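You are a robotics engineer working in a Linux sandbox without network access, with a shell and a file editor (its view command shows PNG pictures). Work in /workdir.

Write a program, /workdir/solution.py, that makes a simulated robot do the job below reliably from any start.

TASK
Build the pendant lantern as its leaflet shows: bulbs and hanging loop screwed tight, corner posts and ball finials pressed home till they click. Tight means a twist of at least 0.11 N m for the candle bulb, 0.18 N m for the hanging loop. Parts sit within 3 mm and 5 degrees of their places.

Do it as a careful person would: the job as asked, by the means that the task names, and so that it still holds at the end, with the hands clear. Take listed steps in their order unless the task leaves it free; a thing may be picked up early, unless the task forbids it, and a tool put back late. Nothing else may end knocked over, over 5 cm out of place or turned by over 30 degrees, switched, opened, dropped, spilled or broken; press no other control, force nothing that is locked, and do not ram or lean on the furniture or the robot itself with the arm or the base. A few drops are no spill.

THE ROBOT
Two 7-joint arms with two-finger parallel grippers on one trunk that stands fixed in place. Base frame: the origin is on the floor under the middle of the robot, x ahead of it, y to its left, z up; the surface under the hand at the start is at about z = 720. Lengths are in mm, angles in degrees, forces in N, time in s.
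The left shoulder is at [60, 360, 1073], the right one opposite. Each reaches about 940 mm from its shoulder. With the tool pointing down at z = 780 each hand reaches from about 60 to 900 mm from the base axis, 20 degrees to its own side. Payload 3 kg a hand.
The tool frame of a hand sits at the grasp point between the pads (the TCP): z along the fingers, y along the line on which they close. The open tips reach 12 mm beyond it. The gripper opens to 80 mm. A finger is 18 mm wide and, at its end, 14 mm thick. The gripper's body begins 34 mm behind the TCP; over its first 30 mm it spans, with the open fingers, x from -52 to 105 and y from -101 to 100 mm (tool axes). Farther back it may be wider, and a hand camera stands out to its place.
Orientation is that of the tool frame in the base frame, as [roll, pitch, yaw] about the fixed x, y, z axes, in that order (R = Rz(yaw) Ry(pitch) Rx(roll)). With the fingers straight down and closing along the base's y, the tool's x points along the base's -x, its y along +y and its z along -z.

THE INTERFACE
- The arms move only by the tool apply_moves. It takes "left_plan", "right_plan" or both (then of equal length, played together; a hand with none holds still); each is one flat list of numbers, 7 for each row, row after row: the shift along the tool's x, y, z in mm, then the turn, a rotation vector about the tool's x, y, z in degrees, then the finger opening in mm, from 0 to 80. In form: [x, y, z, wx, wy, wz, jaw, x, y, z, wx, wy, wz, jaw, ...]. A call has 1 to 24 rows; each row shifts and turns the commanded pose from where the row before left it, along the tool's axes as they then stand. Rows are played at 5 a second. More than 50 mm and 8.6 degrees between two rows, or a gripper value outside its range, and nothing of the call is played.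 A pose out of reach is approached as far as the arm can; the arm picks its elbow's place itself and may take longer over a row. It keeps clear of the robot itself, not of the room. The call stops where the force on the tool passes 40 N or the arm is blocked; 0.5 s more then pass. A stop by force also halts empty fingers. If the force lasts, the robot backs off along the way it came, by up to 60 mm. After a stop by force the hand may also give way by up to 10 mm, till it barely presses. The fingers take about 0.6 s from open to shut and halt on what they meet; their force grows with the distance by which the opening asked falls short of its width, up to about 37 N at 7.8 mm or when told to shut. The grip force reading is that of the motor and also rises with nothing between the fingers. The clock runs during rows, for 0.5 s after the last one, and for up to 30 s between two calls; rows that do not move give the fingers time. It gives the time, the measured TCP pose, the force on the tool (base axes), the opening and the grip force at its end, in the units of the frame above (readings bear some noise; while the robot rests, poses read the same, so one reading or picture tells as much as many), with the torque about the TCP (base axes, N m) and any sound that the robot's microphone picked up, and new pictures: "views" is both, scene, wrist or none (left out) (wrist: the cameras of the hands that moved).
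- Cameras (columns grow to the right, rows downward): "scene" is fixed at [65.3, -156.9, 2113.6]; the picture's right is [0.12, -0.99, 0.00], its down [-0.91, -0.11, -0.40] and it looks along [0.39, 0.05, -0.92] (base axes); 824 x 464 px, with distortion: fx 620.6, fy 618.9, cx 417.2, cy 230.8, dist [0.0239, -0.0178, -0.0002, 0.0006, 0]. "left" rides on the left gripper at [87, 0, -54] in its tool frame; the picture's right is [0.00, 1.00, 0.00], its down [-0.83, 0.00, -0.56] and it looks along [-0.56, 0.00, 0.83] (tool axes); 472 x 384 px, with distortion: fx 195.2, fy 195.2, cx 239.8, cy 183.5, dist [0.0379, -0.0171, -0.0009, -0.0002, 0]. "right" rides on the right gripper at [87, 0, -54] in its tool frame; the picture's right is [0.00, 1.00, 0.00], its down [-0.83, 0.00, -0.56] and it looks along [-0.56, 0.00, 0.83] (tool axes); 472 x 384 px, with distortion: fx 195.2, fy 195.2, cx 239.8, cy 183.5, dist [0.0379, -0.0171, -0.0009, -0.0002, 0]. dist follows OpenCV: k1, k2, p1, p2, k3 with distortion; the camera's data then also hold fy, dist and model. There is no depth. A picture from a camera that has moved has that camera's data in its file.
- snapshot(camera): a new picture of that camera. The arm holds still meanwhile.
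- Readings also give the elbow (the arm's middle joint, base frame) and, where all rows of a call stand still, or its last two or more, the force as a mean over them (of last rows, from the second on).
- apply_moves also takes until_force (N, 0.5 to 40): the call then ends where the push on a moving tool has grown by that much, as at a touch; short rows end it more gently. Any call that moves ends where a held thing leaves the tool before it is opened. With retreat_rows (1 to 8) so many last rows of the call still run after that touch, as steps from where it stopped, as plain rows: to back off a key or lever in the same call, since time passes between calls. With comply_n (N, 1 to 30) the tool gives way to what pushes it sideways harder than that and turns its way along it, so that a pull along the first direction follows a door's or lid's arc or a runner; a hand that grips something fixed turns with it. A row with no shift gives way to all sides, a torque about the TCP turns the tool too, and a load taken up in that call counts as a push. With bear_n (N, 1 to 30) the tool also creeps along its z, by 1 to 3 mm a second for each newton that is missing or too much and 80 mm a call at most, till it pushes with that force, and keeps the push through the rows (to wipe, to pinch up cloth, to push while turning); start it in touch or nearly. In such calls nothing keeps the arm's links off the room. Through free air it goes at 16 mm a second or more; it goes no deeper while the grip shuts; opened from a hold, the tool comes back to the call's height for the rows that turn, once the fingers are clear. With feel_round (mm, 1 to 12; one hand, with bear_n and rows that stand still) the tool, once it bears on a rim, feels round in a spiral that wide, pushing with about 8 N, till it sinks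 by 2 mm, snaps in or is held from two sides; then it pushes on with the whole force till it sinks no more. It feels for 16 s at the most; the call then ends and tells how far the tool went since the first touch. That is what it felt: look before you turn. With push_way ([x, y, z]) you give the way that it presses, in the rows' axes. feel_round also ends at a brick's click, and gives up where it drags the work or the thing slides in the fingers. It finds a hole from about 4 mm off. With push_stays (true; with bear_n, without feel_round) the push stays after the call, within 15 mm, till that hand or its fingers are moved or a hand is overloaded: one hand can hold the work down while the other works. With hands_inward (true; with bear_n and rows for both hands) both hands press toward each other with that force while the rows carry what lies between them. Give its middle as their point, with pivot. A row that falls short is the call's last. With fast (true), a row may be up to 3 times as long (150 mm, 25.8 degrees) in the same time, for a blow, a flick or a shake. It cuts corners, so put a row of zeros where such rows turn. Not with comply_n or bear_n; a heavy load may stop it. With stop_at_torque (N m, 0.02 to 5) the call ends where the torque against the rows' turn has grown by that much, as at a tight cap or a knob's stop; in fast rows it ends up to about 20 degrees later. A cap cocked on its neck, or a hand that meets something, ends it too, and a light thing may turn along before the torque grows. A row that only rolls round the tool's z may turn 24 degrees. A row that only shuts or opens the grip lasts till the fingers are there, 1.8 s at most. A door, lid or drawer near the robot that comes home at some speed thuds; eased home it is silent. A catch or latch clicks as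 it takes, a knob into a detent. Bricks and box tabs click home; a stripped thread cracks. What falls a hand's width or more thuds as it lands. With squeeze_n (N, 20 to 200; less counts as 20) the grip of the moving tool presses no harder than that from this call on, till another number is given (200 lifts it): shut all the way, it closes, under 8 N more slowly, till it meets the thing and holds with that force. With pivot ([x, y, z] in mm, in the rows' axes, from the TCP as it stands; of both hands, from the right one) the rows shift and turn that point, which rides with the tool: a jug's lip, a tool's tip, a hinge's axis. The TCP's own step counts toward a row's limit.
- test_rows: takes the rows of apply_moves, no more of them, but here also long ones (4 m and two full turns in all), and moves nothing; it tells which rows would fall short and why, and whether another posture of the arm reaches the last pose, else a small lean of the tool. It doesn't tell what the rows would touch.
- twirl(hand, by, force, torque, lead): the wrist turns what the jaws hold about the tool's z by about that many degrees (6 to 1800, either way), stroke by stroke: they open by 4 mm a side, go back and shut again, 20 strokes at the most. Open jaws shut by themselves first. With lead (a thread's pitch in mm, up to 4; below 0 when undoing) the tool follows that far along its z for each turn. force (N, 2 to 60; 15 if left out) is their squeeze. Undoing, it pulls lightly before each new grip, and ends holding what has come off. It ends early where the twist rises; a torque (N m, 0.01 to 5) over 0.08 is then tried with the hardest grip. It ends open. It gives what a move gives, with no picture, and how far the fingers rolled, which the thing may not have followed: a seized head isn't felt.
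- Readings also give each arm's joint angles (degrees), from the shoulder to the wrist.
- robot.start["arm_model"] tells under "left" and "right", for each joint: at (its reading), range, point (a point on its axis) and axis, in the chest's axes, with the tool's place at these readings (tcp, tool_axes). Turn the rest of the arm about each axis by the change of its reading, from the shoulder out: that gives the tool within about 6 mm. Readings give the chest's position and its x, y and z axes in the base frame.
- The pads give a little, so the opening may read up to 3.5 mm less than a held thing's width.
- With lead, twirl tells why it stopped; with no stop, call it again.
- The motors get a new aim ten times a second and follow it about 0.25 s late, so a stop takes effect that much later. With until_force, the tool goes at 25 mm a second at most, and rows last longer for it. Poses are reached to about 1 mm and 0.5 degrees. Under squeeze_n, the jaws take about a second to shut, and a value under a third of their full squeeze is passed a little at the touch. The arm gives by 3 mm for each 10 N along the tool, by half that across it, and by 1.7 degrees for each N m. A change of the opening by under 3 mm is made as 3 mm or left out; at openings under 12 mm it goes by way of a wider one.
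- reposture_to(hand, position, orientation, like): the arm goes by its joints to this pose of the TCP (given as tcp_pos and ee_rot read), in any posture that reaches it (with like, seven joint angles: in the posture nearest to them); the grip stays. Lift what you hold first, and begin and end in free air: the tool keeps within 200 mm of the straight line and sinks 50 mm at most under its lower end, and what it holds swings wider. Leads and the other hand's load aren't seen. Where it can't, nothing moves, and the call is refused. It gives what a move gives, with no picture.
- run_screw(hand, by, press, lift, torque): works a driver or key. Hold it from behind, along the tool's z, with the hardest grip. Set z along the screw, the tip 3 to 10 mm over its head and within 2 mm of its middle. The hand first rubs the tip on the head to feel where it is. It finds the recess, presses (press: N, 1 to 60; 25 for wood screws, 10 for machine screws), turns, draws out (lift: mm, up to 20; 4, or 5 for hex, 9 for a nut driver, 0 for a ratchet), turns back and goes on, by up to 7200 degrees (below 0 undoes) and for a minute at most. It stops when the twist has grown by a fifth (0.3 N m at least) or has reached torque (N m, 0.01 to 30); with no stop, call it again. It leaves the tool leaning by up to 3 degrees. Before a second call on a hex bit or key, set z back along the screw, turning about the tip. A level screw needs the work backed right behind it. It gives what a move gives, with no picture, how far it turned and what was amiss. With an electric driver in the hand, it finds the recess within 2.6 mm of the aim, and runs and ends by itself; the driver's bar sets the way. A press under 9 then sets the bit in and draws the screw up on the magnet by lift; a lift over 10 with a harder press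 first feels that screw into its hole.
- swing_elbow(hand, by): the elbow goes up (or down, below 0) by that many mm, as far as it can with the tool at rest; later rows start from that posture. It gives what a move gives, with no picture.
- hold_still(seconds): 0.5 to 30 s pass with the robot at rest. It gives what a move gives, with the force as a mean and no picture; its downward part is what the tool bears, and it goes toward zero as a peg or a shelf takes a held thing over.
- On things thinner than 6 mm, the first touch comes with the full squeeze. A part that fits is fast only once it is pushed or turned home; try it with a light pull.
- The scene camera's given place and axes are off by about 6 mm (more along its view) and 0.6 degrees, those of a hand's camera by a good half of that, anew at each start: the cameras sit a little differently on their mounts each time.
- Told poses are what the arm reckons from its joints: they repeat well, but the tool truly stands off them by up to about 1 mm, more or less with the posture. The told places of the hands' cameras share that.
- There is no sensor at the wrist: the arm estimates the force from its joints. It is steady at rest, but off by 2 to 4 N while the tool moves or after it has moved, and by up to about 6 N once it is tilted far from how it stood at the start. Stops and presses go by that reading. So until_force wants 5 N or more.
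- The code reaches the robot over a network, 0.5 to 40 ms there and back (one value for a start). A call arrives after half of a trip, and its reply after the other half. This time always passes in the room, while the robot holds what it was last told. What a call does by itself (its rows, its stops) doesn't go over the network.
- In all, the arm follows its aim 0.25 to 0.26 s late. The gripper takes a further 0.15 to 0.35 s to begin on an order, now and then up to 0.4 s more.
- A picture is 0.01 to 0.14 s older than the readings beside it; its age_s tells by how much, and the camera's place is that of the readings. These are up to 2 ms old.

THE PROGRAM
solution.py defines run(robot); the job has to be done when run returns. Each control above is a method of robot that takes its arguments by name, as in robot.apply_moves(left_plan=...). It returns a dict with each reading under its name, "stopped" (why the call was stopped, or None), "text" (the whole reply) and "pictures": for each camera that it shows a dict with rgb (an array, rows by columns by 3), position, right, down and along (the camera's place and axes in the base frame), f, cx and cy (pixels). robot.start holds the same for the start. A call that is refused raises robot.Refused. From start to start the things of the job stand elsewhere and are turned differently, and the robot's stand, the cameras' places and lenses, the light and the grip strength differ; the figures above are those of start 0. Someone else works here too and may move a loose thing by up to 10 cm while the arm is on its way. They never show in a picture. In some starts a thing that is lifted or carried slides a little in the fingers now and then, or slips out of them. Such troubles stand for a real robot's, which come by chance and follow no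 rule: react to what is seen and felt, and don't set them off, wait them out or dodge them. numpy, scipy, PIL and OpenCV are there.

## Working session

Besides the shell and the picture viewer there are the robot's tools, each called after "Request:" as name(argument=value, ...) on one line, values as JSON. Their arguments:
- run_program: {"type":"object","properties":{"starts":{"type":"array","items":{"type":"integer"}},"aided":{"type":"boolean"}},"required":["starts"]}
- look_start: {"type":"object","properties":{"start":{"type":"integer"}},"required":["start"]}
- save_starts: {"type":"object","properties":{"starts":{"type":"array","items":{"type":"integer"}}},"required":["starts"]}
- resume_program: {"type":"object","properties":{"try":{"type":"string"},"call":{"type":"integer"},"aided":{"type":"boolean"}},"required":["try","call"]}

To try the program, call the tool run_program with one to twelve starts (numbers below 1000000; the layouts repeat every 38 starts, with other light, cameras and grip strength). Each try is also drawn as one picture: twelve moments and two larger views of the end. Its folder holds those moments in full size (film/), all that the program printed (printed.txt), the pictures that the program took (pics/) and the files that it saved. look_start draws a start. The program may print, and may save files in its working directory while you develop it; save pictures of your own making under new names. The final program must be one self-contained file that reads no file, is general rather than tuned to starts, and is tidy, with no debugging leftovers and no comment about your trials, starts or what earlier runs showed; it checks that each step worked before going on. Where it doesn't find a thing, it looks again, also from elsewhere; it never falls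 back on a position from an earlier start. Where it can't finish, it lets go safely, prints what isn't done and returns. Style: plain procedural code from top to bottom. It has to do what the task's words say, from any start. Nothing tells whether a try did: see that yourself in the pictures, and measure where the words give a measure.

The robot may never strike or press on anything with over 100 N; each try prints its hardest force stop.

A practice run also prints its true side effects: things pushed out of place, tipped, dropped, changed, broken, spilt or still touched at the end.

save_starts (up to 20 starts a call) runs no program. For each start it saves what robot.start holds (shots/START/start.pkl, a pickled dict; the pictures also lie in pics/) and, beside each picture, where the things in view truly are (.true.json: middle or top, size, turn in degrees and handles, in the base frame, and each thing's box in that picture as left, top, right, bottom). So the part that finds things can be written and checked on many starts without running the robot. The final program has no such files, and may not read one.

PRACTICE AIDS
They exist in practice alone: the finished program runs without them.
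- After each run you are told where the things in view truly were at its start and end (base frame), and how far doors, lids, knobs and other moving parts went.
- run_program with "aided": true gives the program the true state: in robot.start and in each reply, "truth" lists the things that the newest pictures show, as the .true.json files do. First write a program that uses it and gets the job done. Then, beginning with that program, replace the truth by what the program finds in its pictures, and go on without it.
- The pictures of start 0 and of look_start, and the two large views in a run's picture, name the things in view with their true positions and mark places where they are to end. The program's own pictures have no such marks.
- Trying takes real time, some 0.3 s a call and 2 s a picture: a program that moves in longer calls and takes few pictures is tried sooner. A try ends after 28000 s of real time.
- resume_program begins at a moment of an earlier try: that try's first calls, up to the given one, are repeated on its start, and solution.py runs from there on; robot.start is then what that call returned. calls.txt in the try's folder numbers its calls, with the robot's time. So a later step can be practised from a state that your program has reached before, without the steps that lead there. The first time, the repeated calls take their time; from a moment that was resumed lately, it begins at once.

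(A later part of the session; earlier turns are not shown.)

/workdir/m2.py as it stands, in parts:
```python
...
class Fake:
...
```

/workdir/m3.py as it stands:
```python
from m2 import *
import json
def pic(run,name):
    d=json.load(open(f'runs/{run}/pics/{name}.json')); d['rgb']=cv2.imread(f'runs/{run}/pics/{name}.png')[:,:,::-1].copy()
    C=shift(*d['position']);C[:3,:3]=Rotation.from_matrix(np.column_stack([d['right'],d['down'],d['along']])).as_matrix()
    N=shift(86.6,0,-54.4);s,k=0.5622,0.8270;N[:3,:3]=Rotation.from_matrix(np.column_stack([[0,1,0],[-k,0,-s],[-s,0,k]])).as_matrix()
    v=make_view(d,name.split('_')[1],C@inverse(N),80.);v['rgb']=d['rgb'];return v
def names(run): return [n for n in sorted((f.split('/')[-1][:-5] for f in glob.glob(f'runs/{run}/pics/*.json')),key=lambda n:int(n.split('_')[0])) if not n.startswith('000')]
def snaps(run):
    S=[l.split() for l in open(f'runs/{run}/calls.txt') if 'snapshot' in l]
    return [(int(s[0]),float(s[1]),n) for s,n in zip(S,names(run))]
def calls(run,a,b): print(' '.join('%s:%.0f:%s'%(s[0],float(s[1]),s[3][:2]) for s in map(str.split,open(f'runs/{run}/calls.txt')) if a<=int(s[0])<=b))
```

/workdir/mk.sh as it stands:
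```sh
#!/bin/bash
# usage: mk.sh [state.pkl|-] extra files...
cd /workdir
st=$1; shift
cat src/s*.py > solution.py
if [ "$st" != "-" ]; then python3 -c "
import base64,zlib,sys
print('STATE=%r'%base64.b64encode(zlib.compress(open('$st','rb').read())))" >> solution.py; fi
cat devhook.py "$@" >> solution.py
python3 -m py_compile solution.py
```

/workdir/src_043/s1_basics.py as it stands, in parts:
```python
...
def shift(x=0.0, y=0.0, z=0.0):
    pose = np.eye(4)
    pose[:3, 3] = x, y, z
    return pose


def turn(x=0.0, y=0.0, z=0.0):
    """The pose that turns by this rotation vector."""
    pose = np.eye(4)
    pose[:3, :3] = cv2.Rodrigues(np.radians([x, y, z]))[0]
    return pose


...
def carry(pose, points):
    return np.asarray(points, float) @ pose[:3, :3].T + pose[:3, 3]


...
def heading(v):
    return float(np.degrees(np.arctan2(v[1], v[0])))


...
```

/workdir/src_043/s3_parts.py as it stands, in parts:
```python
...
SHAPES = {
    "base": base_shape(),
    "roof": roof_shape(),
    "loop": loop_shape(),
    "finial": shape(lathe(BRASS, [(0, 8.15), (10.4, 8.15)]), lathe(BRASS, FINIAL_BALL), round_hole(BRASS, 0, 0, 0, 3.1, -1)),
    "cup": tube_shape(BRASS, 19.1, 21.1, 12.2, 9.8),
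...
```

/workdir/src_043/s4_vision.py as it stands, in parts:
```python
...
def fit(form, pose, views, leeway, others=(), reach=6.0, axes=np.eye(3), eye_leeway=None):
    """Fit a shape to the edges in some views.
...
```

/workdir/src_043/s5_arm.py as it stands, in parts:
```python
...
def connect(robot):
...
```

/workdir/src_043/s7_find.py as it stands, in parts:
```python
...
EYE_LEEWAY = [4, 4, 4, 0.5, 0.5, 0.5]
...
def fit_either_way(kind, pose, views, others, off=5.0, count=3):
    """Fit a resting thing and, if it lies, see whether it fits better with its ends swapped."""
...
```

```bash
cd /workdir && cat src/s8_plan.py
```

```text
# ---------------------------------------------------------------- planning

MIDDLE = np.zeros((1, 2))
# The leaflet's steps. Heights are those of a part's foot over the table: where it meets what takes it,
# how low the hand brings it, and where it ends. It is gripped so far up its axis, standing and lying.
STEPS = {
    "cup": dict(places=STEMS, mouth=90, low=50, seat=22, standing=[12], lying=[6]),
    "sleeve": dict(places=STEMS, mouth=90, low=34.5, seat=34.2, standing=[45, 52], lying=[45, 35]),
    "bulb": dict(places=STEMS, mouth=90, low=82.5, seat=75.3, standing=[56], lying=[42, 50, 34]),
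    "post": dict(places=CORNERS, mouth=30.3, low=10, seat=8.5, standing=[166], lying=[166, 135, 105, 75]),
    "roof": dict(places=MIDDLE, mouth=203.5, low=183.5, seat=183.5, standing=[52], lying=[42]),
    "finial": dict(places=CORNERS, mouth=203.5, low=196, seat=194, standing=[19], lying=[14]),
    "collar": dict(places=MIDDLE, mouth=254.5, low=235.5, seat=235.5, standing=[12], lying=[6]),
    "loop": dict(places=MIDDLE, mouth=254.5, low=253.5, seat=247.5, standing=[43], lying=[8]),
}
ORDER = list(STEPS)
# How the tool may lean from the axis of a standing and of a lying part, and what that costs.
LEANS = {0: 0, 15: 1.5, 25: 3, 35: 4, 45: 5, -15: 2.5, -25: 4}
SIDE_LEANS = {-45: 0, -35: 1, -55: 1, -70: 2, -90: 1, -110: 2, -130: 3, 90: 1, 75: 1, 65: 2, 105: 2, 120: 2, 135: 3}
HARD = 25.0  # a cost at which a hand has hardly any room
LIFT, PUSH = 45.0, 38.0


def tool_for(kind, pose, grip, floor=TABLE_Z):
    """The tool pose for a grip on a resting thing, raised as far as the finger tips need to clear the floor."""
    tool = pose @ inverse(grip)
    wide = span(kind, grip) / 2 + 22 if abs(tool[2, 1]) > 0.05 else 0
    lowest = carry(tool, list(itertools.product((-9, 9), (-wide, wide), (-7, 12))))[:, 2].min()
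    way = UP - tool[2, 1] * tool[:3, 1]
    return shift(*way / max(way[2], 0.1) * max(floor + 1.6 - lowest, 0)) @ tool


def usable(kind, pose, ways):
    """The grips for those of these (cost, tool pose) pairs that come from above and keep the palm off the thing."""
    own = carry(pose, SKINS[kind])
    floors = [TABLE_Z] + ([own[:, 2].min() + 1] if own[:, 2].min() > TABLE_Z + 4 else [])
    tools = [(cost, tool, tool_for(kind, pose, inverse(tool) @ pose, floor))
             for cost, tool in ways for floor in floors if tool[2, 2] < -0.4]
    return [(cost, inverse(raised) @ pose) for cost, tool, raised in tools
            if apart(tool, raised) * -tool[2, 2] < 9.5 and hand_room(raised, 80, own) > 1]


def grips(kind, pose):
    """The ways to grip a resting thing across its axis: (cost, its pose in the tool frame)."""
    if lies(pose):
        spins, leans, heights = (90, 270), SIDE_LEANS, STEPS[kind]["lying"]
    else:
        spins, leans, heights = range(0, 360, {"post": 90, "loop": 180}.get(kind, 15)), LEANS, STEPS[kind]["standing"]
    return usable(kind, pose, [(cost + 2 * rank, pose @ hand_pose((0, 0, height), spin, lean)) for spin in spins
                               for lean, cost in leans.items() for rank, height in enumerate(heights)])


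def rough_grips(kind, pose):
    """These and further grips, good enough for moving a thing aside."""
    ways = []
    if lies(pose):
        along = heading(pose[:3, 2])
        heights = range(15, 166, 15) if kind == "post" else STEPS[kind]["lying"] + {"sleeve": [15]}.get(kind, [])
        ways += [(carry(pose, height * UP), along, off) for height in heights
                 for off in ([0] if kind == "post" else range(-30, 31, 10))]
        endwise = carry(pose, 7 * UP) + 16.5 * UP if kind == "loop" else middle_of(kind, pose)  # the loop by its nut's faces
        ways += [(endwise, along + 90, off) for off in range(-20, 21, 10)]
        ways += [(endwise + side * turn(z=along)[:3, 1], along + 90, 0) for side in (-4, 4)]
    elif kind == "loop":
        ways += [(carry(pose, STEPS[kind]["standing"][0] * UP), heading(pose[:3, 0]), off) for off in range(-40, 41, 10)]
    tools = [(4 + (abs(lean) + 2 * abs(off) + 4 * abs(roll)) / 10, hand_pose(place, yaw + off + side, lean, roll))
             for place, yaw, off in ways for side in (0, 180) for roll in (0, -14, 14, -26, 26)
             for lean in (-25, -15, 0, 8, 15, 25, 30, 35, 40, 45, 55)]
    return grips(kind, pose) + [(cost, grip) for cost, grip in usable(kind, pose, tools) if span(kind, grip) < 58]


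def span(kind, grip):
    """How far the fingers must open to pass a thing in this grip."""
    x, y, z = carry(grip, SKINS[kind]).T
    return 2 * np.abs(y[(np.maximum(np.hypot(x, z), np.abs(x) + z) < 25) & (z < 13)]).max(initial=5)


def strain(hand, tools, jaws, rise, points):
    """For each tool pose, how tight it is to stand there and to rise from there; infinite where the arm can't."""
    keys = np.column_stack([np.round(tools, 2).reshape(-1, 16), np.round(np.divide(jaws, 4))]) + 0.0
    _, first, again = np.unique(keys, axis=0, return_index=True, return_inverse=True)
    tools, jaws, costs = np.array(tools)[first], np.array(jaws)[first], np.full(len(first), np.inf)
    near = points[np.linalg.norm(points[:, :2] - tools[0, :2, 3], axis=1) < 210]
    rooms = np.array([40.0 * (stretch(hand, tool[:3, 3]) < 910) for tool in tools])
    for up in np.linspace(0, rise, 4):
        for i in np.flatnonzero(rooms > 1):
            rooms[i] = min(rooms[i], hand_room(shift(z=up) @ tools[i], jaws[i], near))
    free = rooms > 1
    if free.any():
        both = np.concatenate([tools[free], shift(z=rise) @ tools[free]])
        joints = postures(hand, both)
        spare = spare_turn(hand, joints, both).reshape(2, -1).min(0)
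        arm = arm_room(hand, joints, cKDTree(points)).reshape(2, -1).min(0)
        bent_back = np.maximum(5 - joints[:, 5], 0).reshape(2, -1).max(0)  # the wrist may swing round on its way there
        tight = 15 / rooms[free] + 40 / np.maximum(spare, 1) + 40 / np.maximum(arm, 1) + bent_back / 3
        costs[free] = np.where((spare > 2) & (arm > 3), tight, np.inf)
    return costs[again.ravel()]


def takes(kind, pose, ways, points):
    """Those of these ways to grip a thing in which a hand can take it up: (cost, hand, grip, opening)."""
    tools, jaws = [pose @ inverse(grip) for _, grip in ways], [span(kind, grip) + 6 for _, grip in ways]
    return [(cost + more, hand, grip, jaw) for hand in HANDS if ways
            for (cost, grip), jaw, more in zip(ways, jaws, strain(hand, tools, jaws, LIFT, points)) if more < np.inf]


def carries(kind, pose, taken, ends, rise, points):
    """The ways to bring a thing, so taken, to one of these poses, the easiest first: (cost, hand, grip, end)."""
    found = []
    for hand in HANDS:
        pairs = [(cost, grip, jaw, end) for cost, which, grip, jaw in taken if which == hand for end in ends]
        if pairs:
            tools = [tool_for(kind, end, grip) if end[2, 3] < TABLE_Z + 25 else end @ inverse(grip)
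                     for _, grip, _, end in pairs]
            costs = strain(hand, tools, [pair[2] for pair in pairs], rise, points)
            found += [(cost + more + angle(pose[:3, :3] @ grip[1, :3], end[:3, :3] @ grip[1, :3]) / 200, hand, grip, end)
                      for (cost, grip, _, end), more in zip(pairs, costs) if more < np.inf]
    return sorted(found, key=lambda way: way[0])


def carries_to_seat(kind, pose, place, points):
    step = STEPS[kind]
    low = the("base")["pose"] @ shift(*place, step["low"])
    ends = [low @ turn(z=degrees) for degrees in range(0, 360, 90 if kind in ("post", "roof") else 15)]
    taken = takes(kind, pose, grips(kind, pose), points)
    return carries(kind, pose, taken, ends, step["mouth"] - step["low"] + 15, points)


def outlook(thing, step):
    """The obstacles that there will be round a thing after a step of the leaflet, or at its own turn."""
    kinds = ORDER[:ORDER.index(step) + 1]
    built = [{"kind": kind, "pose": the("base")["pose"] @ shift(*place, STEPS[kind]["seat"])}
             for kind in kinds for place in seat_order(kind)]
    built = built[:-1] if step == thing["kind"] else built
    return obstacles(built + [other for other in besides(thing) if other["kind"] not in kinds])


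def effort(thing, points):
    """How hard it is to take a thing up among these obstacles; infinite where no hand can."""
    kind, pose, least = thing["kind"], thing["pose"], np.inf
    for ways in (grips, rough_grips):
        if least > HARD:
            least = min([least] + [way[0] for way in takes(kind, pose, ways(kind, pose), points)])
    return least


def seat_order(kind):
    """A step's places, the one farthest from the shoulder nearest to the rack first."""
    return sorted(STEPS[kind]["places"], key=lambda place: -stretch("left", carry(the("base")["pose"], (*place, 0))))


def free_spots(thing):
    """Places on the table with room to set a thing down, the roomy and near ones first."""
    grid = table_grid(20.0, TABLE_Z).reshape(-1, 3)
    radius = 45 if thing["kind"] == "post" else SHAPES[thing["kind"]]["radius"]
    grid = grid[within_table(grid) > radius + 25]
    room = cKDTree(obstacles(besides(thing))[:, :2]).query(grid[:, :2])[0] - radius
    far = np.array([min(stretch(hand, place) for hand in HANDS) for place in grid])
    trip = np.linalg.norm(grid - thing["pose"][:3, 3], axis=1)
    worth = np.minimum(room, 50) - 0.05 * trip - 0.2 * np.maximum(far - 620, 0)
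    spots = []
    for i in np.argsort(-worth):
        if room[i] > 8 and len(spots) < 12 and all(np.linalg.norm(grid[i] - spot) > 70 for spot in spots):
            spots.append(grid[i])
    return spots


def resting_places(thing):
    """Groups of like poses in which a thing can be set down on its way to its place, the handiest first."""
    kind, tree = thing["kind"], cKDTree(obstacles(besides(thing))[:, :2])
    if kind == "post" and not askew(thing):
        stops = [rack["pose"] @ shift(x, 0, RACK_FLOOR) for rack in every("rack") for x in RACK_SLOTS]
        yield from ([stop @ turn(z=degrees) for degrees in range(0, 360, 90)] for stop in stops
                    if all(apart(stop, post["pose"]) > 20 for post in every(kind)))
    for spot, rest in itertools.product(free_spots(thing), ways_to_rest(kind)):
        ends = [shift(*spot[:2]) @ turn(z=degrees) @ rest for degrees in range(0, 360, 45)]
        yield [end for end in ends if tree.query(carry(end, SKINS[kind])[:, :2])[0].min() > 8
               and within_table(carry(end, SKINS[kind])).min() > 0]


def carries_aside(thing, place):
    """Ways to set a thing down where it can be taken to its place from."""
    kind, now = thing["kind"], obstacles(besides(thing))
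    later = now if kind == "post" else outlook(thing, kind)
    taken, found = sorted(takes(kind, thing["pose"], rough_grips(kind, thing["pose"]), now), key=lambda way: way[0]), []
    for ends in filter(None, resting_places(thing)):
        fitting = (way for way in taken if hand_room(tool_for(kind, ends[0], way[2]), way[3], now[:0]) > 1)
        ways = carries(kind, thing["pose"], list(itertools.islice(fitting, 12)), ends, LIFT, now)
        for end in ends:
            way = next((way for way in ways if way[3] is end), None)
            onward = way and carries_to_seat(kind, end, place, later)
            if onward:
                found.append((way[0] + onward[0][0], *way[1:]))
        if len(found) > 5:
            break
    return sorted(found, key=lambda way: way[0])


def tips_behind(own, way):
    """The poses in which the shut fingers stand just behind these points, to push them this way: (cost, tool pose)."""
    across, middle = np.cross(UP, way), (own.min(0) + own.max(0)) / 2
    heights = np.linspace(own[:, 2].min() + 2, own[:, 2].max() - 5, 3)
    sides, yaws, leans = (0, -0.35, 0.35), np.arange(0, 360, 22.5), (0, 30, 45, 58, -20)
    for height, side, yaw, lean in itertools.product(heights, sides, yaws, leans):
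        tool = hand_pose(middle + side * np.ptp(own @ across) * across, heading(way) + yaw, lean) @ shift(z=-8)
        tool[2, 3] += height - carry(tool, [(-9, 0, 12), (9, 0, 12)])[:, 2].min()
        if hand_room(tool, 0, own[:0]) < 2:
            continue
        while hand_room(tool, 0, own) < 2:
            tool = shift(*-2 * way) @ tool
        near = own[np.linalg.norm(own - carry(tool, 8 * UP), axis=1) < 30]
        if all(hand_room(shift(*12 * way + 3 * UP + off * across) @ tool, 0, near) <= 0 for off in (-5, 5)):
            yield (height - TABLE_Z) / 4 + 12 * abs(side) + abs(lean) / 10 + min(yaw % 90, -yaw % 90) / 10, tool


def pushes(own, points, ways, worth):
    """The pushes that slide these points one of these ways, the best first: (cost, hand, from, to).

    worth gives the cost of how things stand after a shift.
    """
    tree, middle, found = cKDTree(points), own.mean(0), []
    for way in ways:
        step, rooms = shift(*PUSH * way), [tree.query(own + share * PUSH * way)[0].min() for share in (0, 0.2, 0.5, 1)]
        if min(rooms) < min(rooms[0] - 1, 5) or within_table(carry(step, middle)) < min(within_table(middle) - 1, 60):
            continue
        later = worth(step)
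        tips = tips_behind(own[own[:, 2] < own[:, 2].min() + 28], way) if later < np.inf else []
        strokes = [(later + cost, shift(*-run_up * way) @ tool, step @ tool) for cost, tool in tips for run_up in (0, 20)]
        for hand in HANDS if strokes else ():
            costs, starts, ends = zip(*strokes)
            costs = (strain(hand, starts, [0] * len(starts), LIFT, np.vstack([points, own]))
                     + strain(hand, ends, [0] * len(ends), 0, np.vstack([points, carry(step, own)])) + costs)
            found += [(cost, hand, start, end) for cost, start, end in zip(costs, starts, ends) if cost < np.inf]
    return (push for push in sorted(found, key=lambda push: push[0])
            if all(hand_room(tool, 0, points) > 1 for tool in line(*push[2:], 8.0)))


def pushes_of(thing):
    """The pushes that slide a thing toward the open."""
    own, points = carry(thing["pose"], SKINS[thing["kind"]]), obstacles(besides(thing))
    tree = cKDTree(points)

    def worth(step):
        room = tree.query(carry(step, own))[0].min()
        return min(effort({**thing, "pose": step @ thing["pose"]}, points), 60 - min(room, 20))

    return pushes(own, points, compass(16), worth)


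def pushes_of_lantern(thing):
    """The pushes that slide the lantern square away, so that a thing beside it can be gripped."""
    base = the("base")
    built = [base] + [other for other in THINGS if other["seat"] is not None]
    own, rest = np.vstack([carry(one["pose"], SKINS[one["kind"]]) for one in built]), obstacles(besides(thing, *built))

    def worth(step):
        near_home = apart(step @ base["pose"], ROOM["home"]) < PUSH + 5
        return effort(thing, np.vstack([rest, carry(step, own)])) if near_home else np.inf

    return pushes(own, obstacles(besides(*built)), compass(4) @ base["pose"][:3, :3].T, worth)
```

```bash
cd /workdir && for s in 60 2015 35; do echo == $s; cat runs/043_start$s/printed.txt; ls runs/043_start$s; done; sed -n 808,830p runs/043_start60/calls.txt | cut -c1-200
```

```text
== 60
Setback: the loop does not come tight.
Setback: the loop does not look as it did.
Setback: the loop does not look as it did.
Setback: the loop does not look as it did.
Setback: no loop is to be seen.
Setback: the loop does not look as it did.
Setback: the loop does not look as it did.
Not built in: loop.
calls.txt
film
film.png
pics
printed.txt
solution.py
== 2015
Setback: the bulb does not go onto its place.
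Setback: a collar is no longer where it was.
Setback: the finial slipped out of the fingers.
Setback: the finial slipped out of the fingers.
Setback: the finial slipped out of the fingers.
Setback: the finial slipped out of the fingers.
Setback: no finial is to be seen.
Setback: no finial is to be seen.
Setback: no finial is to be seen.
Setback: no finial is to be seen.
Setback: no finial is to be seen.
Setback: no finial is to be seen.
Setback: no finial is to be seen.
Not built in: finial, collar, loop.
calls.txt
film
film.png
pics
printed.txt
solution.py
== 35
Setback: no bulb could be brought to its place.
The lantern is built.
calls.txt
film
film.png
pics
printed.txt
solution.py
808 1669.6 s apply_moves
809 1671.3 s apply_moves
810 1674.3 s apply_moves
811 1675.0 s apply_moves
812 1675.0 s snapshot
813 1677.5 s apply_moves
814 1682.0 s apply_moves
815 1691.8 s twirl
816 1693.5 s apply_moves
817 1698.9 s apply_moves
818 1699.6 s apply_moves
819 1704.0 s twirl
820 1705.9 s apply_moves
821 1706.6 s apply_moves
822 1710.7 s twirl
823 1712.6 s apply_moves
824 1713.3 s apply_moves
825 1717.7 s twirl
826 1719.6 s apply_moves
827 1720.3 s apply_moves
828 1724.4 s twirl
829 1726.3 s apply_moves
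830 1727.0 s apply_moves
```

View /workdir/runs/043_start60/film.png

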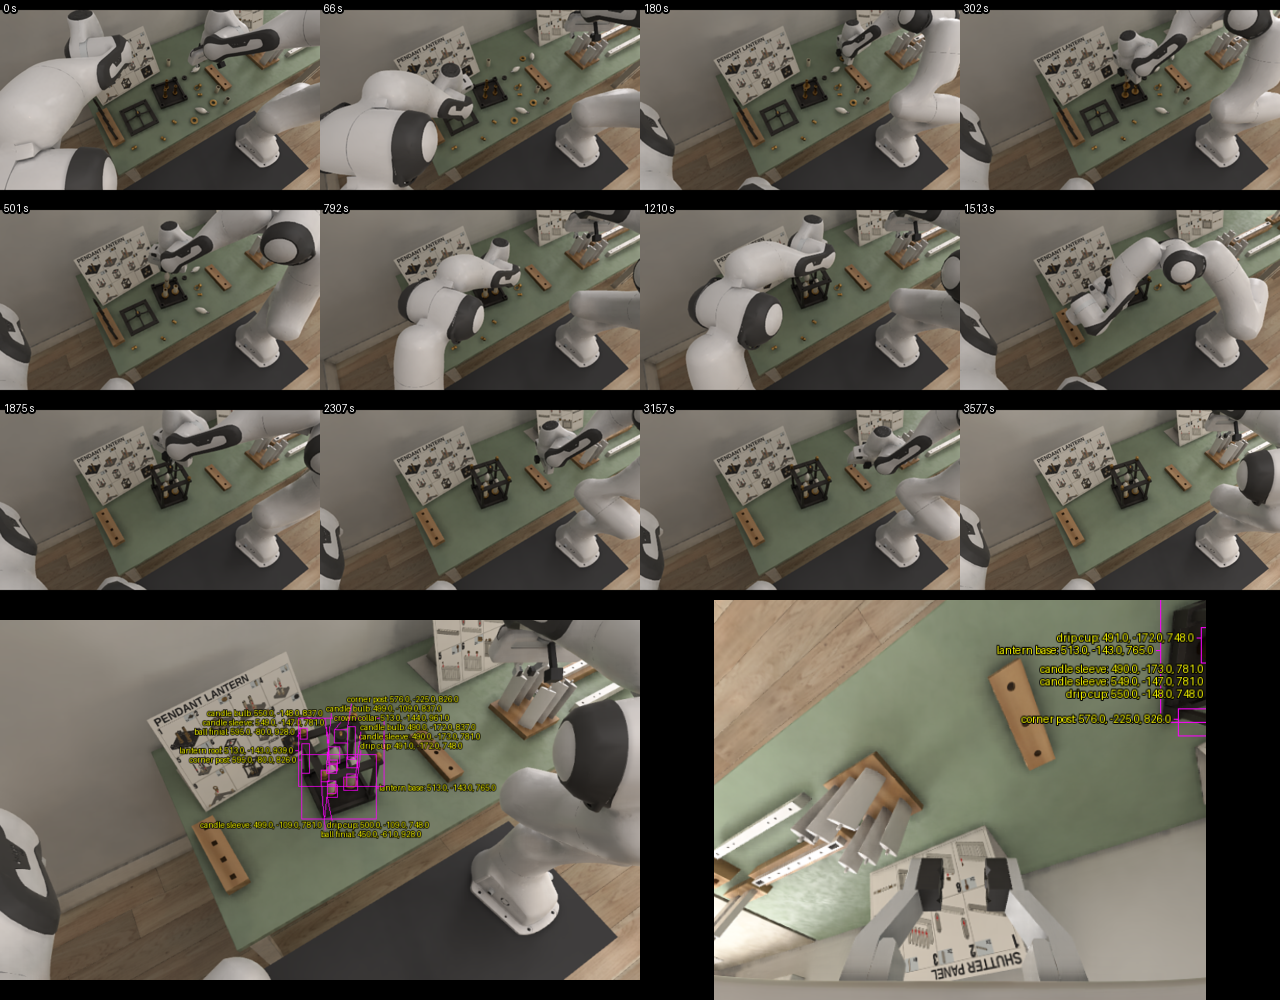

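```bash
cd /workdir && ls runs/043_start60/film; python3 -c "
import cv2
a=cv2.imread('runs/043_start60/pics/1147_right.png')
cv2.imwrite('v/a.png',cv2.resize(a,None,fx=2.5,fy=2.5,interpolation=cv2.INTER_CUBIC))
"; cat mkres.py | head -50; cat probe.py | head -40
```

```text
00_0s.png
01_66s.png
02_180s.png
03_302s.png
04_501s.png
05_792s.png
06_1210s.png
07_1513s.png
08_1875s.png
09_2307s.png
10_3157s.png
11_3577s.png
# mkres.py RUN START N [extra.py...]: solution.py that resumes from a checkpoint, with backdrops rebuilt
import sys,subprocess
exec(open('m2.py').read())
run,s,n=map(int,sys.argv[1:4]);d='/workdir/runs/%03d_start%d'%(run,s)
S=pickle.load(open(f'{d}/state_{n}.pkl','rb'))
if 'backdrops' not in S['ROOM']:
    run=int(os.environ.get('ORIG',run));d='/workdir/runs/%03d_start%d'%(run,s)
    first=min(int(l.split()[1]) for l in open(d+'/trace.txt') if l.startswith('CHECKPOINT'))
    R=[r for r in recs(run,s) if r['tag']<=first and r['who'][-1]=='scan'][-12:]
    V=[one(r) for r in R];st(run,s,first)
    S['ROOM']['backdrops']=[cv2.dilate(ballots(v,THINGS),np.ones((7,7))) for v in V]
S['ROOM'].setdefault('home',[t for t in S['THINGS'] if t['kind']=='base'][0]['pose']);S['ROOM']['backdrops']=[np.asarray(b)>=0.2 for b in S['ROOM']['backdrops']]
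pickle.dump(S,open('/tmp/res.pkl','wb'))
subprocess.run(['./mk.sh','/tmp/res.pkl']+sys.argv[4:])
def run(robot):
    restore(robot)
    h='right'; p=np.array([560.,-620.,780.])
    travel(h,hand_pose(p+100*UP,90,0)); set_jaws(h,0)
    travel(h,hand_pose(p,90,60))
    for l,r in ((55,0),(60,0),(65,0),(70,0),(65,8),(65,-8),(65,4),(65,-4)):
        move(h,hand_pose(p,90,l,r),8)
        lower(h,hand_pose(p-48*UP,90,l,r),1.2,6)
        note('PROBE',l,r,tool_pose(h)[2,3],hand_angles(h,tool_pose(h)),reading(h,'force'),LINK['readings'][h+'_wrist_torque'])
        move(h,hand_pose(p,90,l,r),8)
    travel(h,hand_pose((600,-120,1100),-90,0))
    set_jaws(h,40)
    for yaw in (-90,-45,0,45,90):
        move(h,hand_pose((600,-120,1100),yaw,0))
        if yaw==-90: make_way('left',hand_pose((600,100,1090),-90,110),hand_pose((600,100,1090),-90,110)) if False else None
        if yaw==-90:
            g=hand_pose((600,35,1175),-90,-60)
            make_way('left',g,g)
        look('left')
```

```bash
cd /workdir && cat > solution.py <<'EOF'
def show(robot, cam):
    r = robot.snapshot(camera=cam)
    t = r.get('truth')
    s = str(t)
    items = t if isinstance(t, list) else sum((v if isinstance(v, list) else [v] for v in t.values()), [])
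    print(cam, [i for i in items if 'loop' in str(i) or 'collar' in str(i)])
def run(robot):
    print(robot.start['text'][:700])
    show(robot, 'right')
    r = robot.twirl(hand='right', by=178., force=15, lead=1.5, torque=0.3)
    print(r['text'][:1300], r['stopped'], [k for k in r])
    show(robot, 'right'); show(robot, 'scene')
    r = robot.apply_moves(right_plan=[0,0,0,0,0,0,48]*4, squeeze_n=200)
    show(robot, 'right')
    r = robot.apply_moves(right_plan=[0,0,0,0,0,-7.4,48]*24)
    print(r['stopped'], r.get('heard'))
    show(robot, 'right'); show(robot, 'scene')
    r = robot.twirl(hand='right', by=178., force=15, lead=1.5, torque=0.3)
    print(r['text'][:1300], r['stopped'])
    show(robot, 'right')
EOF
```

```text
(no output)
```

Request:
resume_program(try="043_start60", call=814, aided=true)

```text
start 60: the program ran to its end; ended at 1715 s after 11 calls; force stops 0; side effects: none; picture: runs/044_start60/film.png
truly, at the start (base frame, mm): lantern base middle [513.0, -143.0, 765.0], turned -98.0 degrees; drip cup middle [634.0, -485.0, 726.0], turned -156.0 degrees; candle sleeve middle [377.0, -399.0, 747.0], turned 34.0 degrees; drip cup middle [322.0, -331.0, 726.0], turned -14.0 degrees; candle sleeve middle [706.0, -255.0, 747.0], turned -77.0 degrees; drip cup middle [285.0, -170.0, 726.0], turned 10.0 degrees; candle sleeve middle [288.0, -395.0, 747.0], turned -176.0 degrees; lantern roof middle [463.0, 86.0, 756.0], turned -91.0 degrees; crown collar middle [562.0, -289.0, 726.0], turned -37.0 degrees; candle bulb middle [612.0, -545.0, 736.0], turned -111.0 degrees; candle bulb middle [576.0, -383.0, 736.0], turned -154.0 degrees; candle bulb middle [311.0, -241.0, 736.0], turned -39.0 degrees; corner post middle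 [397.0, 243.0, 825.0], turned -87.0 degrees; ball finial middle [315.0, 185.0, 729.0], turned 10.0 degrees; corner post middle [453.0, 246.0, 825.0], turned -87.0 degrees; ball finial middle [407.0, -298.0, 729.0], turned -25.0 degrees
truly, at the end (base frame, mm): lantern base middle [513.0, -143.0, 765.0], turned -98.0 degrees; drip cup middle [490.0, -173.0, 748.0], turned -144.0 degrees; candle sleeve middle [490.0, -172.0, 781.0], turned 86.0 degrees; drip cup middle [500.0, -109.0, 748.0], turned -7.0 degrees; candle sleeve middle [549.0, -148.0, 781.0], turned -68.0 degrees; drip cup middle [550.0, -148.0, 748.0], turned 2.0 degrees; candle sleeve middle [499.0, -109.0, 781.0], turned -168.0 degrees; lantern roof middle [514.0, -144.0, 939.0], turned -98.0 degrees; crown collar middle [513.0, -144.0, 961.0], turned 0.0 degrees; candle bulb middle [550.0, -148.0, 837.0], turned -43.0 degrees; candle bulb middle [499.0, -109.0, 837.0], turned 153.0 degrees; candle bulb middle [490.0, -172.0, 837.0], turned -148.0 degrees; corner post middle [576.0, -225.0, 826.0], turned -98.0 degrees; ball finial middle [595.0, -80.0, 928.0], turned 71.0 degrees; corner post middle [595.0, -80.0, 826.0], turned -98.0 degrees; ball finial middle [450.0, -61.0, 928.0], turned 80.0 degrees
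6, -9.6, 64.2, 132.3, 10.8, 52.6, 10.4]
right_elbow: [94.0, -292.0, 1391.0]
chest position: [0.0, 0.0, 1073.0]
chest axes: [[1.0, 0.0, 0.0], [0.0, 1.0, 0.0], [0.0, 0.0, 1.0]]
heard: thud
fingers rolled: 170.0
strokes: 2
stopped: the grip shut on nothing the grip shut on nothing ['stopped', 'text', 'time', 'left_tcp_pos', 'left_ee_rot', 'left_force', 'left_mean force', 'left_wrist_torque', 'left_grip_width', 'left_finger_force', 'left_joint angles', 'left_elbow', 'right_tcp_pos', 'right_ee_rot', 'right_force', 'right_mean force', 'right_wrist_torque', 'right_grip_width', 'right_finger_force', 'right_joint angles', 'right_elbow', 'chest position', 'chest axes', 'heard', 'fingers rolled', 'strokes', 'truth', 'pictures']
right [{'name': 'crown collar', 'centre': [513.0, -144.0, 961.0], 'size': [31.0, 31.0, 12.0], 'yaw': 0.0, 'tilt': 0, 'foot_top_z': [955.0, 967.0]}]
scene [{'name': 'crown collar', 'centre': [513.0, -144.0, 961.0], 'size': [31.0, 31.0, 12.0], 'yaw': 0.0, 'tilt': 0, 'foot_top_z': [955.0, 967.0]}]
right [{'name': 'crown collar', 'centre': [513.0, -144.0, 961.0], 'size': [31.0, 31.0, 12.0], 'yaw': 0.0, 'tilt': 0, 'foot_top_z': [955.0, 967.0]}]
None None
right [{'name': 'crown collar', 'centre': [513.0, -144.0, 961.0], 'size': [31.0, 31.0, 12.0], 'yaw': 0.0, 'tilt': 0, 'foot_top_z': [955.0, 967.0]}]
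scene [{'name': 'crown collar', 'centre': [513.0, -144.0, 961.0], 'size': [31.0, 31.0, 12.0], 'yaw': 0.0, 'tilt': 0, 'foot_top_z': [955.0, 967.0]}]
time: 1715.5
left_tcp_pos: [376.2, 559.4, 1080.1]
left_ee_rot: [179.9, 0.0, -149.7]
left_force: [-1.3, -0.5, 0.9]
left_mean force: [-1.22, -0.48, 0.95]
left_wrist_torque: [-0.01, -0.06, 0.06]
left_grip_width: 48.5
left_finger_force: 0.1
left_joint angles: [-37.6, -31.5, 4.9, 148.1, 2.8, 63.4, -4.4]
left_elbow: [-11.1, 295.9, 1385.0]
right_tcp_pos: [510.0, -143.5, 1013.4]
right_ee_rot: [179.8, 0.3, 4.9]
right_force: [0.8, 0.8, -2.4]
right_mean force: [0.85, 0.83, -2.47]
right_wrist_torque: [-0.17, 0.25, -0.23]
right_grip_width: 1.0
right_finger_force: 0.1
right_joint angles: [-17.3, -5.5, 42.6, 132.3, 4.6, 52.2, -162.6]
right_elbow: [104.9, -315.8, 1393.1]
chest position: [0.0, 0.0, 1073.0]
chest axes: [[1.0, 0.0, 0.0], [0.0, 1.0, 0.0], [0.0, 0.0, 1.0]]
fingers rolled: 0.0
strokes: 0
stopped: the jaws are shut, and hold nothing the jaws are shut, and hold nothing
right [{'name': 'crown collar', 'centre': [513.0, -144.0, 961.0], 'size': [31.0, 31.0, 12.0], 'yaw': 0.0, 'tilt': 0, 'foot_top_z': [955.0, 967.0]}]
```

```bash
cd /workdir && head -c 2600 runs/044_start60/printed.txt; ls runs/044_start60/pics; python3 - <<'EOF'
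import cv2,glob,numpy as np
F=sorted(glob.glob('runs/044_start60/pics/*_right.png'))
print(F)
I=[cv2.resize(cv2.imread(f),None,fx=1.5,fy=1.5,interpolation=cv2.INTER_CUBIC) for f in ['runs/043_start60/pics/869_right.png']+F[:3]]
cv2.imwrite('v/a.png',np.vstack([np.hstack(I[:2]),np.hstack(I[2:4])]))
EOF
```

```text
time: 1682.0
left_tcp_pos: [376.2, 559.4, 1080.2]
left_ee_rot: [179.9, 0.0, -149.7]
left_force: [-1.0, 1.3, 0.0]
left_wrist_torque: [-0.32, 0.06, 0.05]
left_grip_width: 48.5
left_finger_force: 0.1
left_joint angles: [-37.6, -31.6, 5.0, 148.1, 2.8, 63.4, -4.4]
left_elbow: [-11.1, 295.9, 1385.0]
right_tcp_pos: [509.2, -144.4, 1015.1]
right_ee_rot: [179.9, 0.2, -122.6]
right_force: [0.7, 3.1, -1.7]
right_wrist_torque: [-0.41, 0.26, -0.12]
right_grip_width: 48.0
right_finger_force: 0.1
right_joint angles: [-38.0, -10.0, 62.5, 132.5, 11.5, 52.6, -40.3]
right_elbow: [90.9, -292.0, 1390.7]
right joints allow a turn about the tool's z of: [190.0, -170.0]
chest position: [0.0, 0.0, 1073.0]
chest axes
right [{'name': 'crown collar', 'centre': [513.0, -144.0, 961.0], 'size': [31.0, 31.0, 12.0], 'yaw': 0.0, 'tilt': 0, 'foot_top_z': [955.0, 967.0]}]
time: 1703.8
left_tcp_pos: [376.2, 559.4, 1080.1]
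left_ee_rot: [179.9, 0.0, -149.7]
left_force: [-1.4, -0.2, 0.6]
left_mean force: [-1.44, -0.23, 0.62]
left_wrist_torque: [-0.11, 0.07, 0.08]
left_grip_width: 48.5
left_finger_force: 0.1
left_joint angles: [-37.6, -31.5, 4.9, 148.1, 2.8, 63.4, -4.4]
left_elbow: [-11.1, 295.9, 1385.0]
right_tcp_pos: [509.9, -143.8, 1013.3]
right_ee_rot: [-179.9, -0.1, -172.7]
right_force: [1.6, -0.3, 1.2]
right_mean force: [1.72, -0.29, 1.24]
right_wrist_torque: [-0.05, 0.34, -0.06]
right_grip_width: 0.0
right_finger_force: 27.1
right_joint angles: [-39.6, -9.6, 64.2, 132.3, 10.8, 52.6, 10.4]
right_elbow: [94.0, -292.0, 1391.0]
chest position: [0.0, 0.0, 1073.0]
chest axes: [[1.0, 0.0, 0.0], [0.0, 1.0, 0.0], [0.0, 0.0, 1.0]]
heard: thud
fingers rolled: 170.0
strokes: 2
stopped: the grip shut on nothing the grip shut on nothing ['stopped', 'text', 'time', 'left_tcp_pos', 'left_ee_rot', 'left_force', 'left_mean force', 'left_wrist_torque', 'left_grip_width', 'left_finger_force', 'left_joint angles', 'left_elbow', 'right_tcp_pos', 'right_ee_rot', 'right_force', 'right_mean force', 'right_wrist_torque', 'right_grip_width', 'right_finger_force', 'right_joint angles', 'right_elbow', 'chest position', 'chest axes', 'heard', 'fingers rolled', 'strokes', 'truth', 'pictures']
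right [{'name': 'crown collar', 'centre': [513.0, -144.0, 961.0], 'size': [31.0, 31.0, 12.0], 'yaw': 0.0, 'tilt': 0, 'foot_top_z': [955.0, 967.0]}]
scene [{'name': 'crown collar', 'centre': [513.0, -144.0, 961.0], 'size': [31.0, 31.0, 12.0], 'yaw': 0.0, 'tilt': 0, 'foot_top_z': [955.0, 967.0]}]
right [{'name': 'crown collar', 'centre': [513.0, -144.0, 961.0], 'size': [31.0, 31.0, 12.0], 'yaw': 0.0, 'tilt': 0, 'foot_top_z': [955.0873_right.json
873_right.png
876_right.json
876_right.png
877_scene.json
877_scene.png
879_right.json
879_right.png
881_right.json
881_right.png
882_scene.json
882_scene.png
884_right.json
884_right.png
['runs/044_start60/pics/873_right.png', 'runs/044_start60/pics/876_right.png', 'runs/044_start60/pics/879_right.png', 'runs/044_start60/pics/881_right.png', 'runs/044_start60/pics/884_right.png']
```

View /workdir/v/a.png

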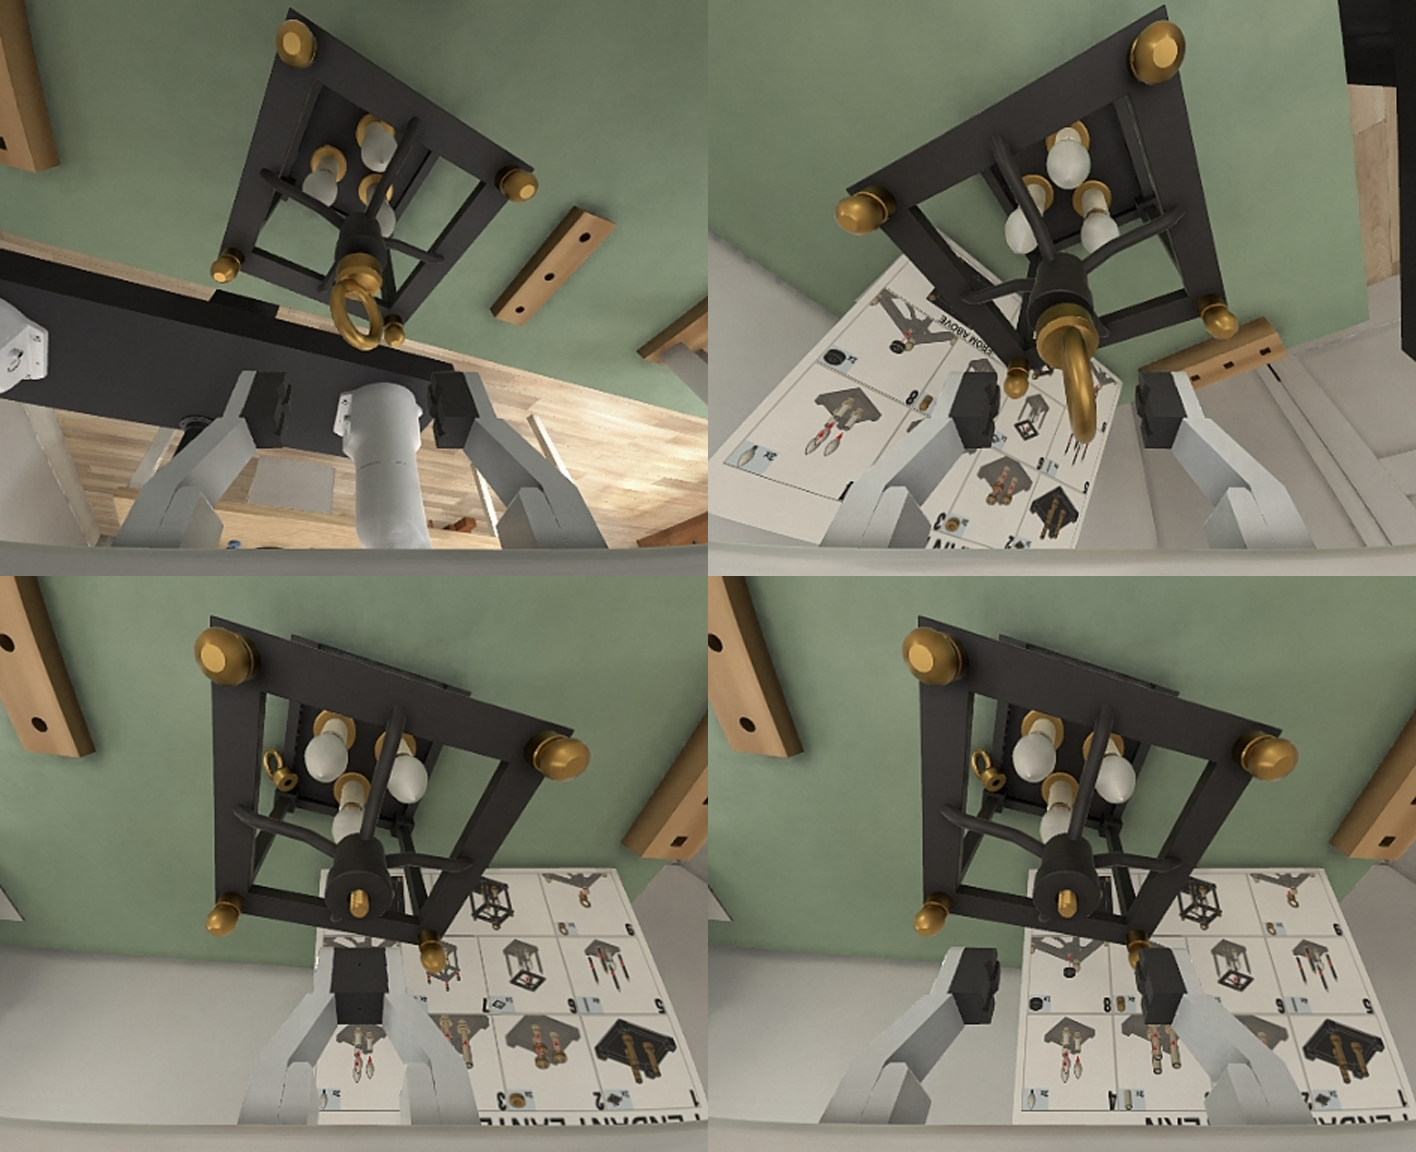

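```bash
cd /workdir && ./mk.sh - && cat m2.py && sed -n 1,221p src/s4_vision.py | grep -n "^def \|^[A-Z]" && grep -A6 "^def fit(" src/s4_vision.py; cat > x2.py <<'EOF'
from m3 import *
np.set_printoptions(precision=2,suppress=True)
S=[s for s in snaps('043_start60') if 760<s[0]<815]
print(S)
calls('043_start60',785,816)
V=[pic('043_start60',s[2]) for s in S if 'right' in s[2]]
W=[pic('044_start60',n) for n in ('873_right','876_right','881_right')]
for s in S:
    v=pic('043_start60',s[2]); print(s, v['tool'][:3,3], v['tool'][:3,2], heading(v['tool'][:3,1])-90)
EOF
python3 x2.py
```

```text
import os,glob;os.environ["OPENBLAS_NUM_THREADS"]="1"
for f in sorted(glob.glob('/workdir/src/s*.py'))+['/workdir/devlib.py']: exec(compile(open(f).read(),f,'exec'))
class Fake:
    Refused=KeyError
    def __init__(s,n): s.start=pickle.load(open(f'/workdir/shots/{n}/start.pkl','rb'))
def truth(s):
    import json
    d={}
    for f in glob.glob(f'/workdir/shots/{s}/pics/*.true.json'):
        for t in json.load(open(f))['things']: d[(t['name'],tuple(t['centre']))]=t
    return list(d.values())
def state(run,n):
    d=rundir(run);connect(Fake(int(d.split('start')[-1].split('_')[0])%38 if int(d.split('start')[-1].split('_')[0])%38<20 else 0))
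    s=pickle.load(open(f'{d}/state_{n}.pkl','rb'))
    THINGS[:] = s['THINGS']; EYES.update(s['EYES']); TINTS.update(s['TINTS']); ARMS.update(s['ARMS']); ROOM.update(s['ROOM'])
    if 'table' in s['ROOM']: ROOM['edges']=ConvexHull(ROOM['table']).equations
    LINK['readings']=s.get('read') or [r for r in records(d+'/pics.pkl') if r['tag']<=n][-1]['read']
def rundir(run): return glob.glob('/workdir/runs/%03d_*'%run)[0] if isinstance(run,int) else '/workdir/runs/'+run
def recs(run,s):
    connect(Fake(s%38 if s%38<20 else 0));return records('/workdir/runs/%03d_start%d/pics.pkl'%(run,s))
def st(run,s,n): state('%03d_start%d'%(run,s),n)
def at(R,n): return next(i for i,r in enumerate(R) if r['tag']>=n)
def shown(rec,kinds=None,size=480,full=True,things=None):
    v=scene(rec)
    if things is not None: THINGS[:]=things
    items=[(SHAPES[t['kind']],v['tool']@t['grip'] if t is ARMS[v['hand']]['load'] else t['pose']) for t in THINGS if kinds is None or t['kind'] in kinds]
    im=overlay(v,items,size=size,full=full);cv2.putText(im,'#%d'%rec['tag'],(3,15),0,.5,(0,0,255),1);return im
4:EYES = {}  # each hand camera's pose in its tool frame
5:TINTS = {}  # the table's hue in each hand camera
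8:def ramp(value, start, end):
12:def colour_shares(rgb, hand):
36:def make_view(picture, hand, tool, jaw):
51:def camera(view):
55:def project(view, points):
68:def sample(image, pixels):
74:def in_picture(view, pixels, border=5):
79:def in_sight(view, points, others, grow=2.0):
88:def paint(view, shapes, colour=None):
104:def edge_points(view, form, pose, others):
140:def across_edges(view, points, normals):
149:def find_edges(view, pixels, ways, sorts, colours, reach):
176:def nudged(pose, twist, about):
181:def fit(form, pose, views, leeway, others=(), reach=6.0, axes=np.eye(3), eye_leeway=None):
def fit(form, pose, views, leeway, others=(), reach=6.0, axes=np.eye(3), eye_leeway=None):
    """Fit a shape to the edges in some views.

    leeway is how far the pose may be off along and about the given axes. With eye_leeway, the
    camera's place on the hand is fitted too. Gives the pose and the share of edges that agree.
    """
    sigmas = np.hstack([leeway, 0.3, np.zeros(6) if eye_leeway is None else eye_leeway])
[(764, 1579.0, '820_right'), (767, 1581.9, '823_right'), (770, 1586.6, '826_right'), (773, 1603.3, '830_right'), (786, 1634.9, '843_right'), (793, 1643.2, '850_right'), (798, 1661.0, '855_right'), (801, 1662.7, '858_right'), (804, 1664.6, '861_right'), (812, 1675.0, '869_right')]
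785:1635:ap 786:1635:sn 787:1636:ap 788:1637:ap 789:1639:ap 790:1641:ap 791:1642:ap 792:1643:ap 793:1643:sn 794:1654:ap 795:1659:ap 796:1660:ap 797:1661:ap 798:1661:sn 799:1662:ap 800:1663:ap 801:1663:sn 802:1664:ap 803:1665:ap 804:1665:sn 805:1665:ap 806:1666:ap 807:1668:ap 808:1670:ap 809:1671:ap 810:1674:ap 811:1675:ap 812:1675:sn 813:1678:ap 814:1682:ap 815:1692:tw 816:1694:ap
(764, 1579.0, '820_right') [ 512.04 -143.   1017.07] [-0.65  0.27 -0.71] -22.643448590318584
(767, 1581.9, '823_right') [ 514.   -143.31 1069.21] [-0.17 -0.03 -0.98] 10.491866082849711
(770, 1586.6, '826_right') [ 513.83 -142.7  1068.78] [ 0.11 -0.13 -0.99] -229.60102600213395
(773, 1603.3, '830_right') [ 460.59 -333.5   781.29] [ 0.02 -0.23 -0.97] -263.2449972369986
(786, 1634.9, '843_right') [ 459.68 -332.72  783.29] [-0.    0.75 -0.66] -89.82159901016864
(793, 1643.2, '850_right') [ 460.96 -332.63  782.08] [ 0.02  0.75 -0.66] -91.56037321198475
(798, 1661.0, '855_right') [ 515.56 -144.48  997.36] [-0.75  0.32 -0.57] -203.10494427196647
(801, 1662.7, '858_right') [ 515.73 -144.34  997.39] [-0.76  0.31 -0.57] -202.60946129831595
(804, 1664.6, '861_right') [ 514.33 -143.52  989.97] [-0.76  0.31 -0.57] -202.60695458241165
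(812, 1675.0, '869_right') [ 512.64 -142.56 1062.82] [-0. -0. -1.] -159.80683431513808
```

```bash
cd /workdir && cat > x2.py <<'EOF'
from m3 import *
np.set_printoptions(precision=2,suppress=True)
connect(Fake(0))
A={n:pic('043_start60',n+'_right') for n in ('823','826','855','858','861','869')}
W=[pic('044_start60',n) for n in ('873_right','876_right','881_right')]
base=shift(513,-143,720)@turn(z=-98); roof=base@shift(z=183.5)
V=[A['823'],A['826'],A['869']]+W
for r in (12,6,3):
    roof,ag=fit(SHAPES['roof'],roof,V,[4,4,2,.5,.5,2],[],r,eye_leeway=EYE_LEEWAY);print(roof[:3,3],roof[:3,2],ag,carry(roof,(0,0,71)))
for h in range(0,180,20):
    p=shift(*carry(roof,(0,0,70)))@turn(z=h)
    p,ag=fit(SHAPES['loop'],p,[A['869'],W[0]],[3,3,3,8,8,20],[(SHAPES['roof'],roof)],10)
    if ag>.5:print(h,p[:3,3],p[:3,2],heading(p[:3,0]),ag,carry(p,(0,0,43)))
    p=shift(*carry(roof,(0,0,70))[:2],720+253.5)@turn(z=h)
    p,ag=fit_either_way('loop',p,[A['869']],[(SHAPES['roof'],roof)],4)
    if ag>.45:print('  one',h,p[:3,3],heading(p[:3,0]),ag)
I=[cv2.resize(v['rgb'][130:330,140:340,::-1],None,fx=3,fy=3,interpolation=cv2.INTER_CUBIC) for v in (A['855'],A['861'],A['869'],W[0])]
cv2.imwrite('v/a.png',np.vstack([np.hstack(I[:2]),np.hstack(I[2:4])]))
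EOF
python3 x2.py
```

```text
[ 513.55 -142.75  905.42] [0. 0. 1.] 0.5788985148514851 [ 513.55 -142.74  976.42]
[ 513.55 -142.74  905.55] [0. 0. 1.] 0.5785891089108911 [ 513.55 -142.73  976.55]
[ 513.55 -142.74  905.56] [0. 0. 1.] 0.5790776849272671 [ 513.55 -142.73  976.56]
40 [ 511.09 -143.2   978.01] [-0.19 -0.03  0.98] 59.31442970802583 0.8717948717948718 [ 502.9  -144.54 1020.21]
  one 40 [ 507.4  -143.97  973.5 ] 56.20403084078339 0.5657894736842105
60 [ 511.1  -143.2   978.01] [-0.19 -0.03  0.98] 59.25890984851395 0.8717948717948718 [ 502.89 -144.54 1020.2 ]
  one 60 [ 507.25 -143.88  973.5 ] 57.20125365490023 0.5263157894736842
80 [ 511.1  -143.19  978.  ] [-0.19 -0.03  0.98] 59.28024393805099 0.8782051282051282 [ 502.87 -144.56 1020.18]
  one 80 [ 507.15 -143.78  973.5 ] 58.26511673258048 0.5512820512820513
  one 100 [ 507.15 -143.74  973.5 ] 59.06007609786653 0.5384615384615384
```

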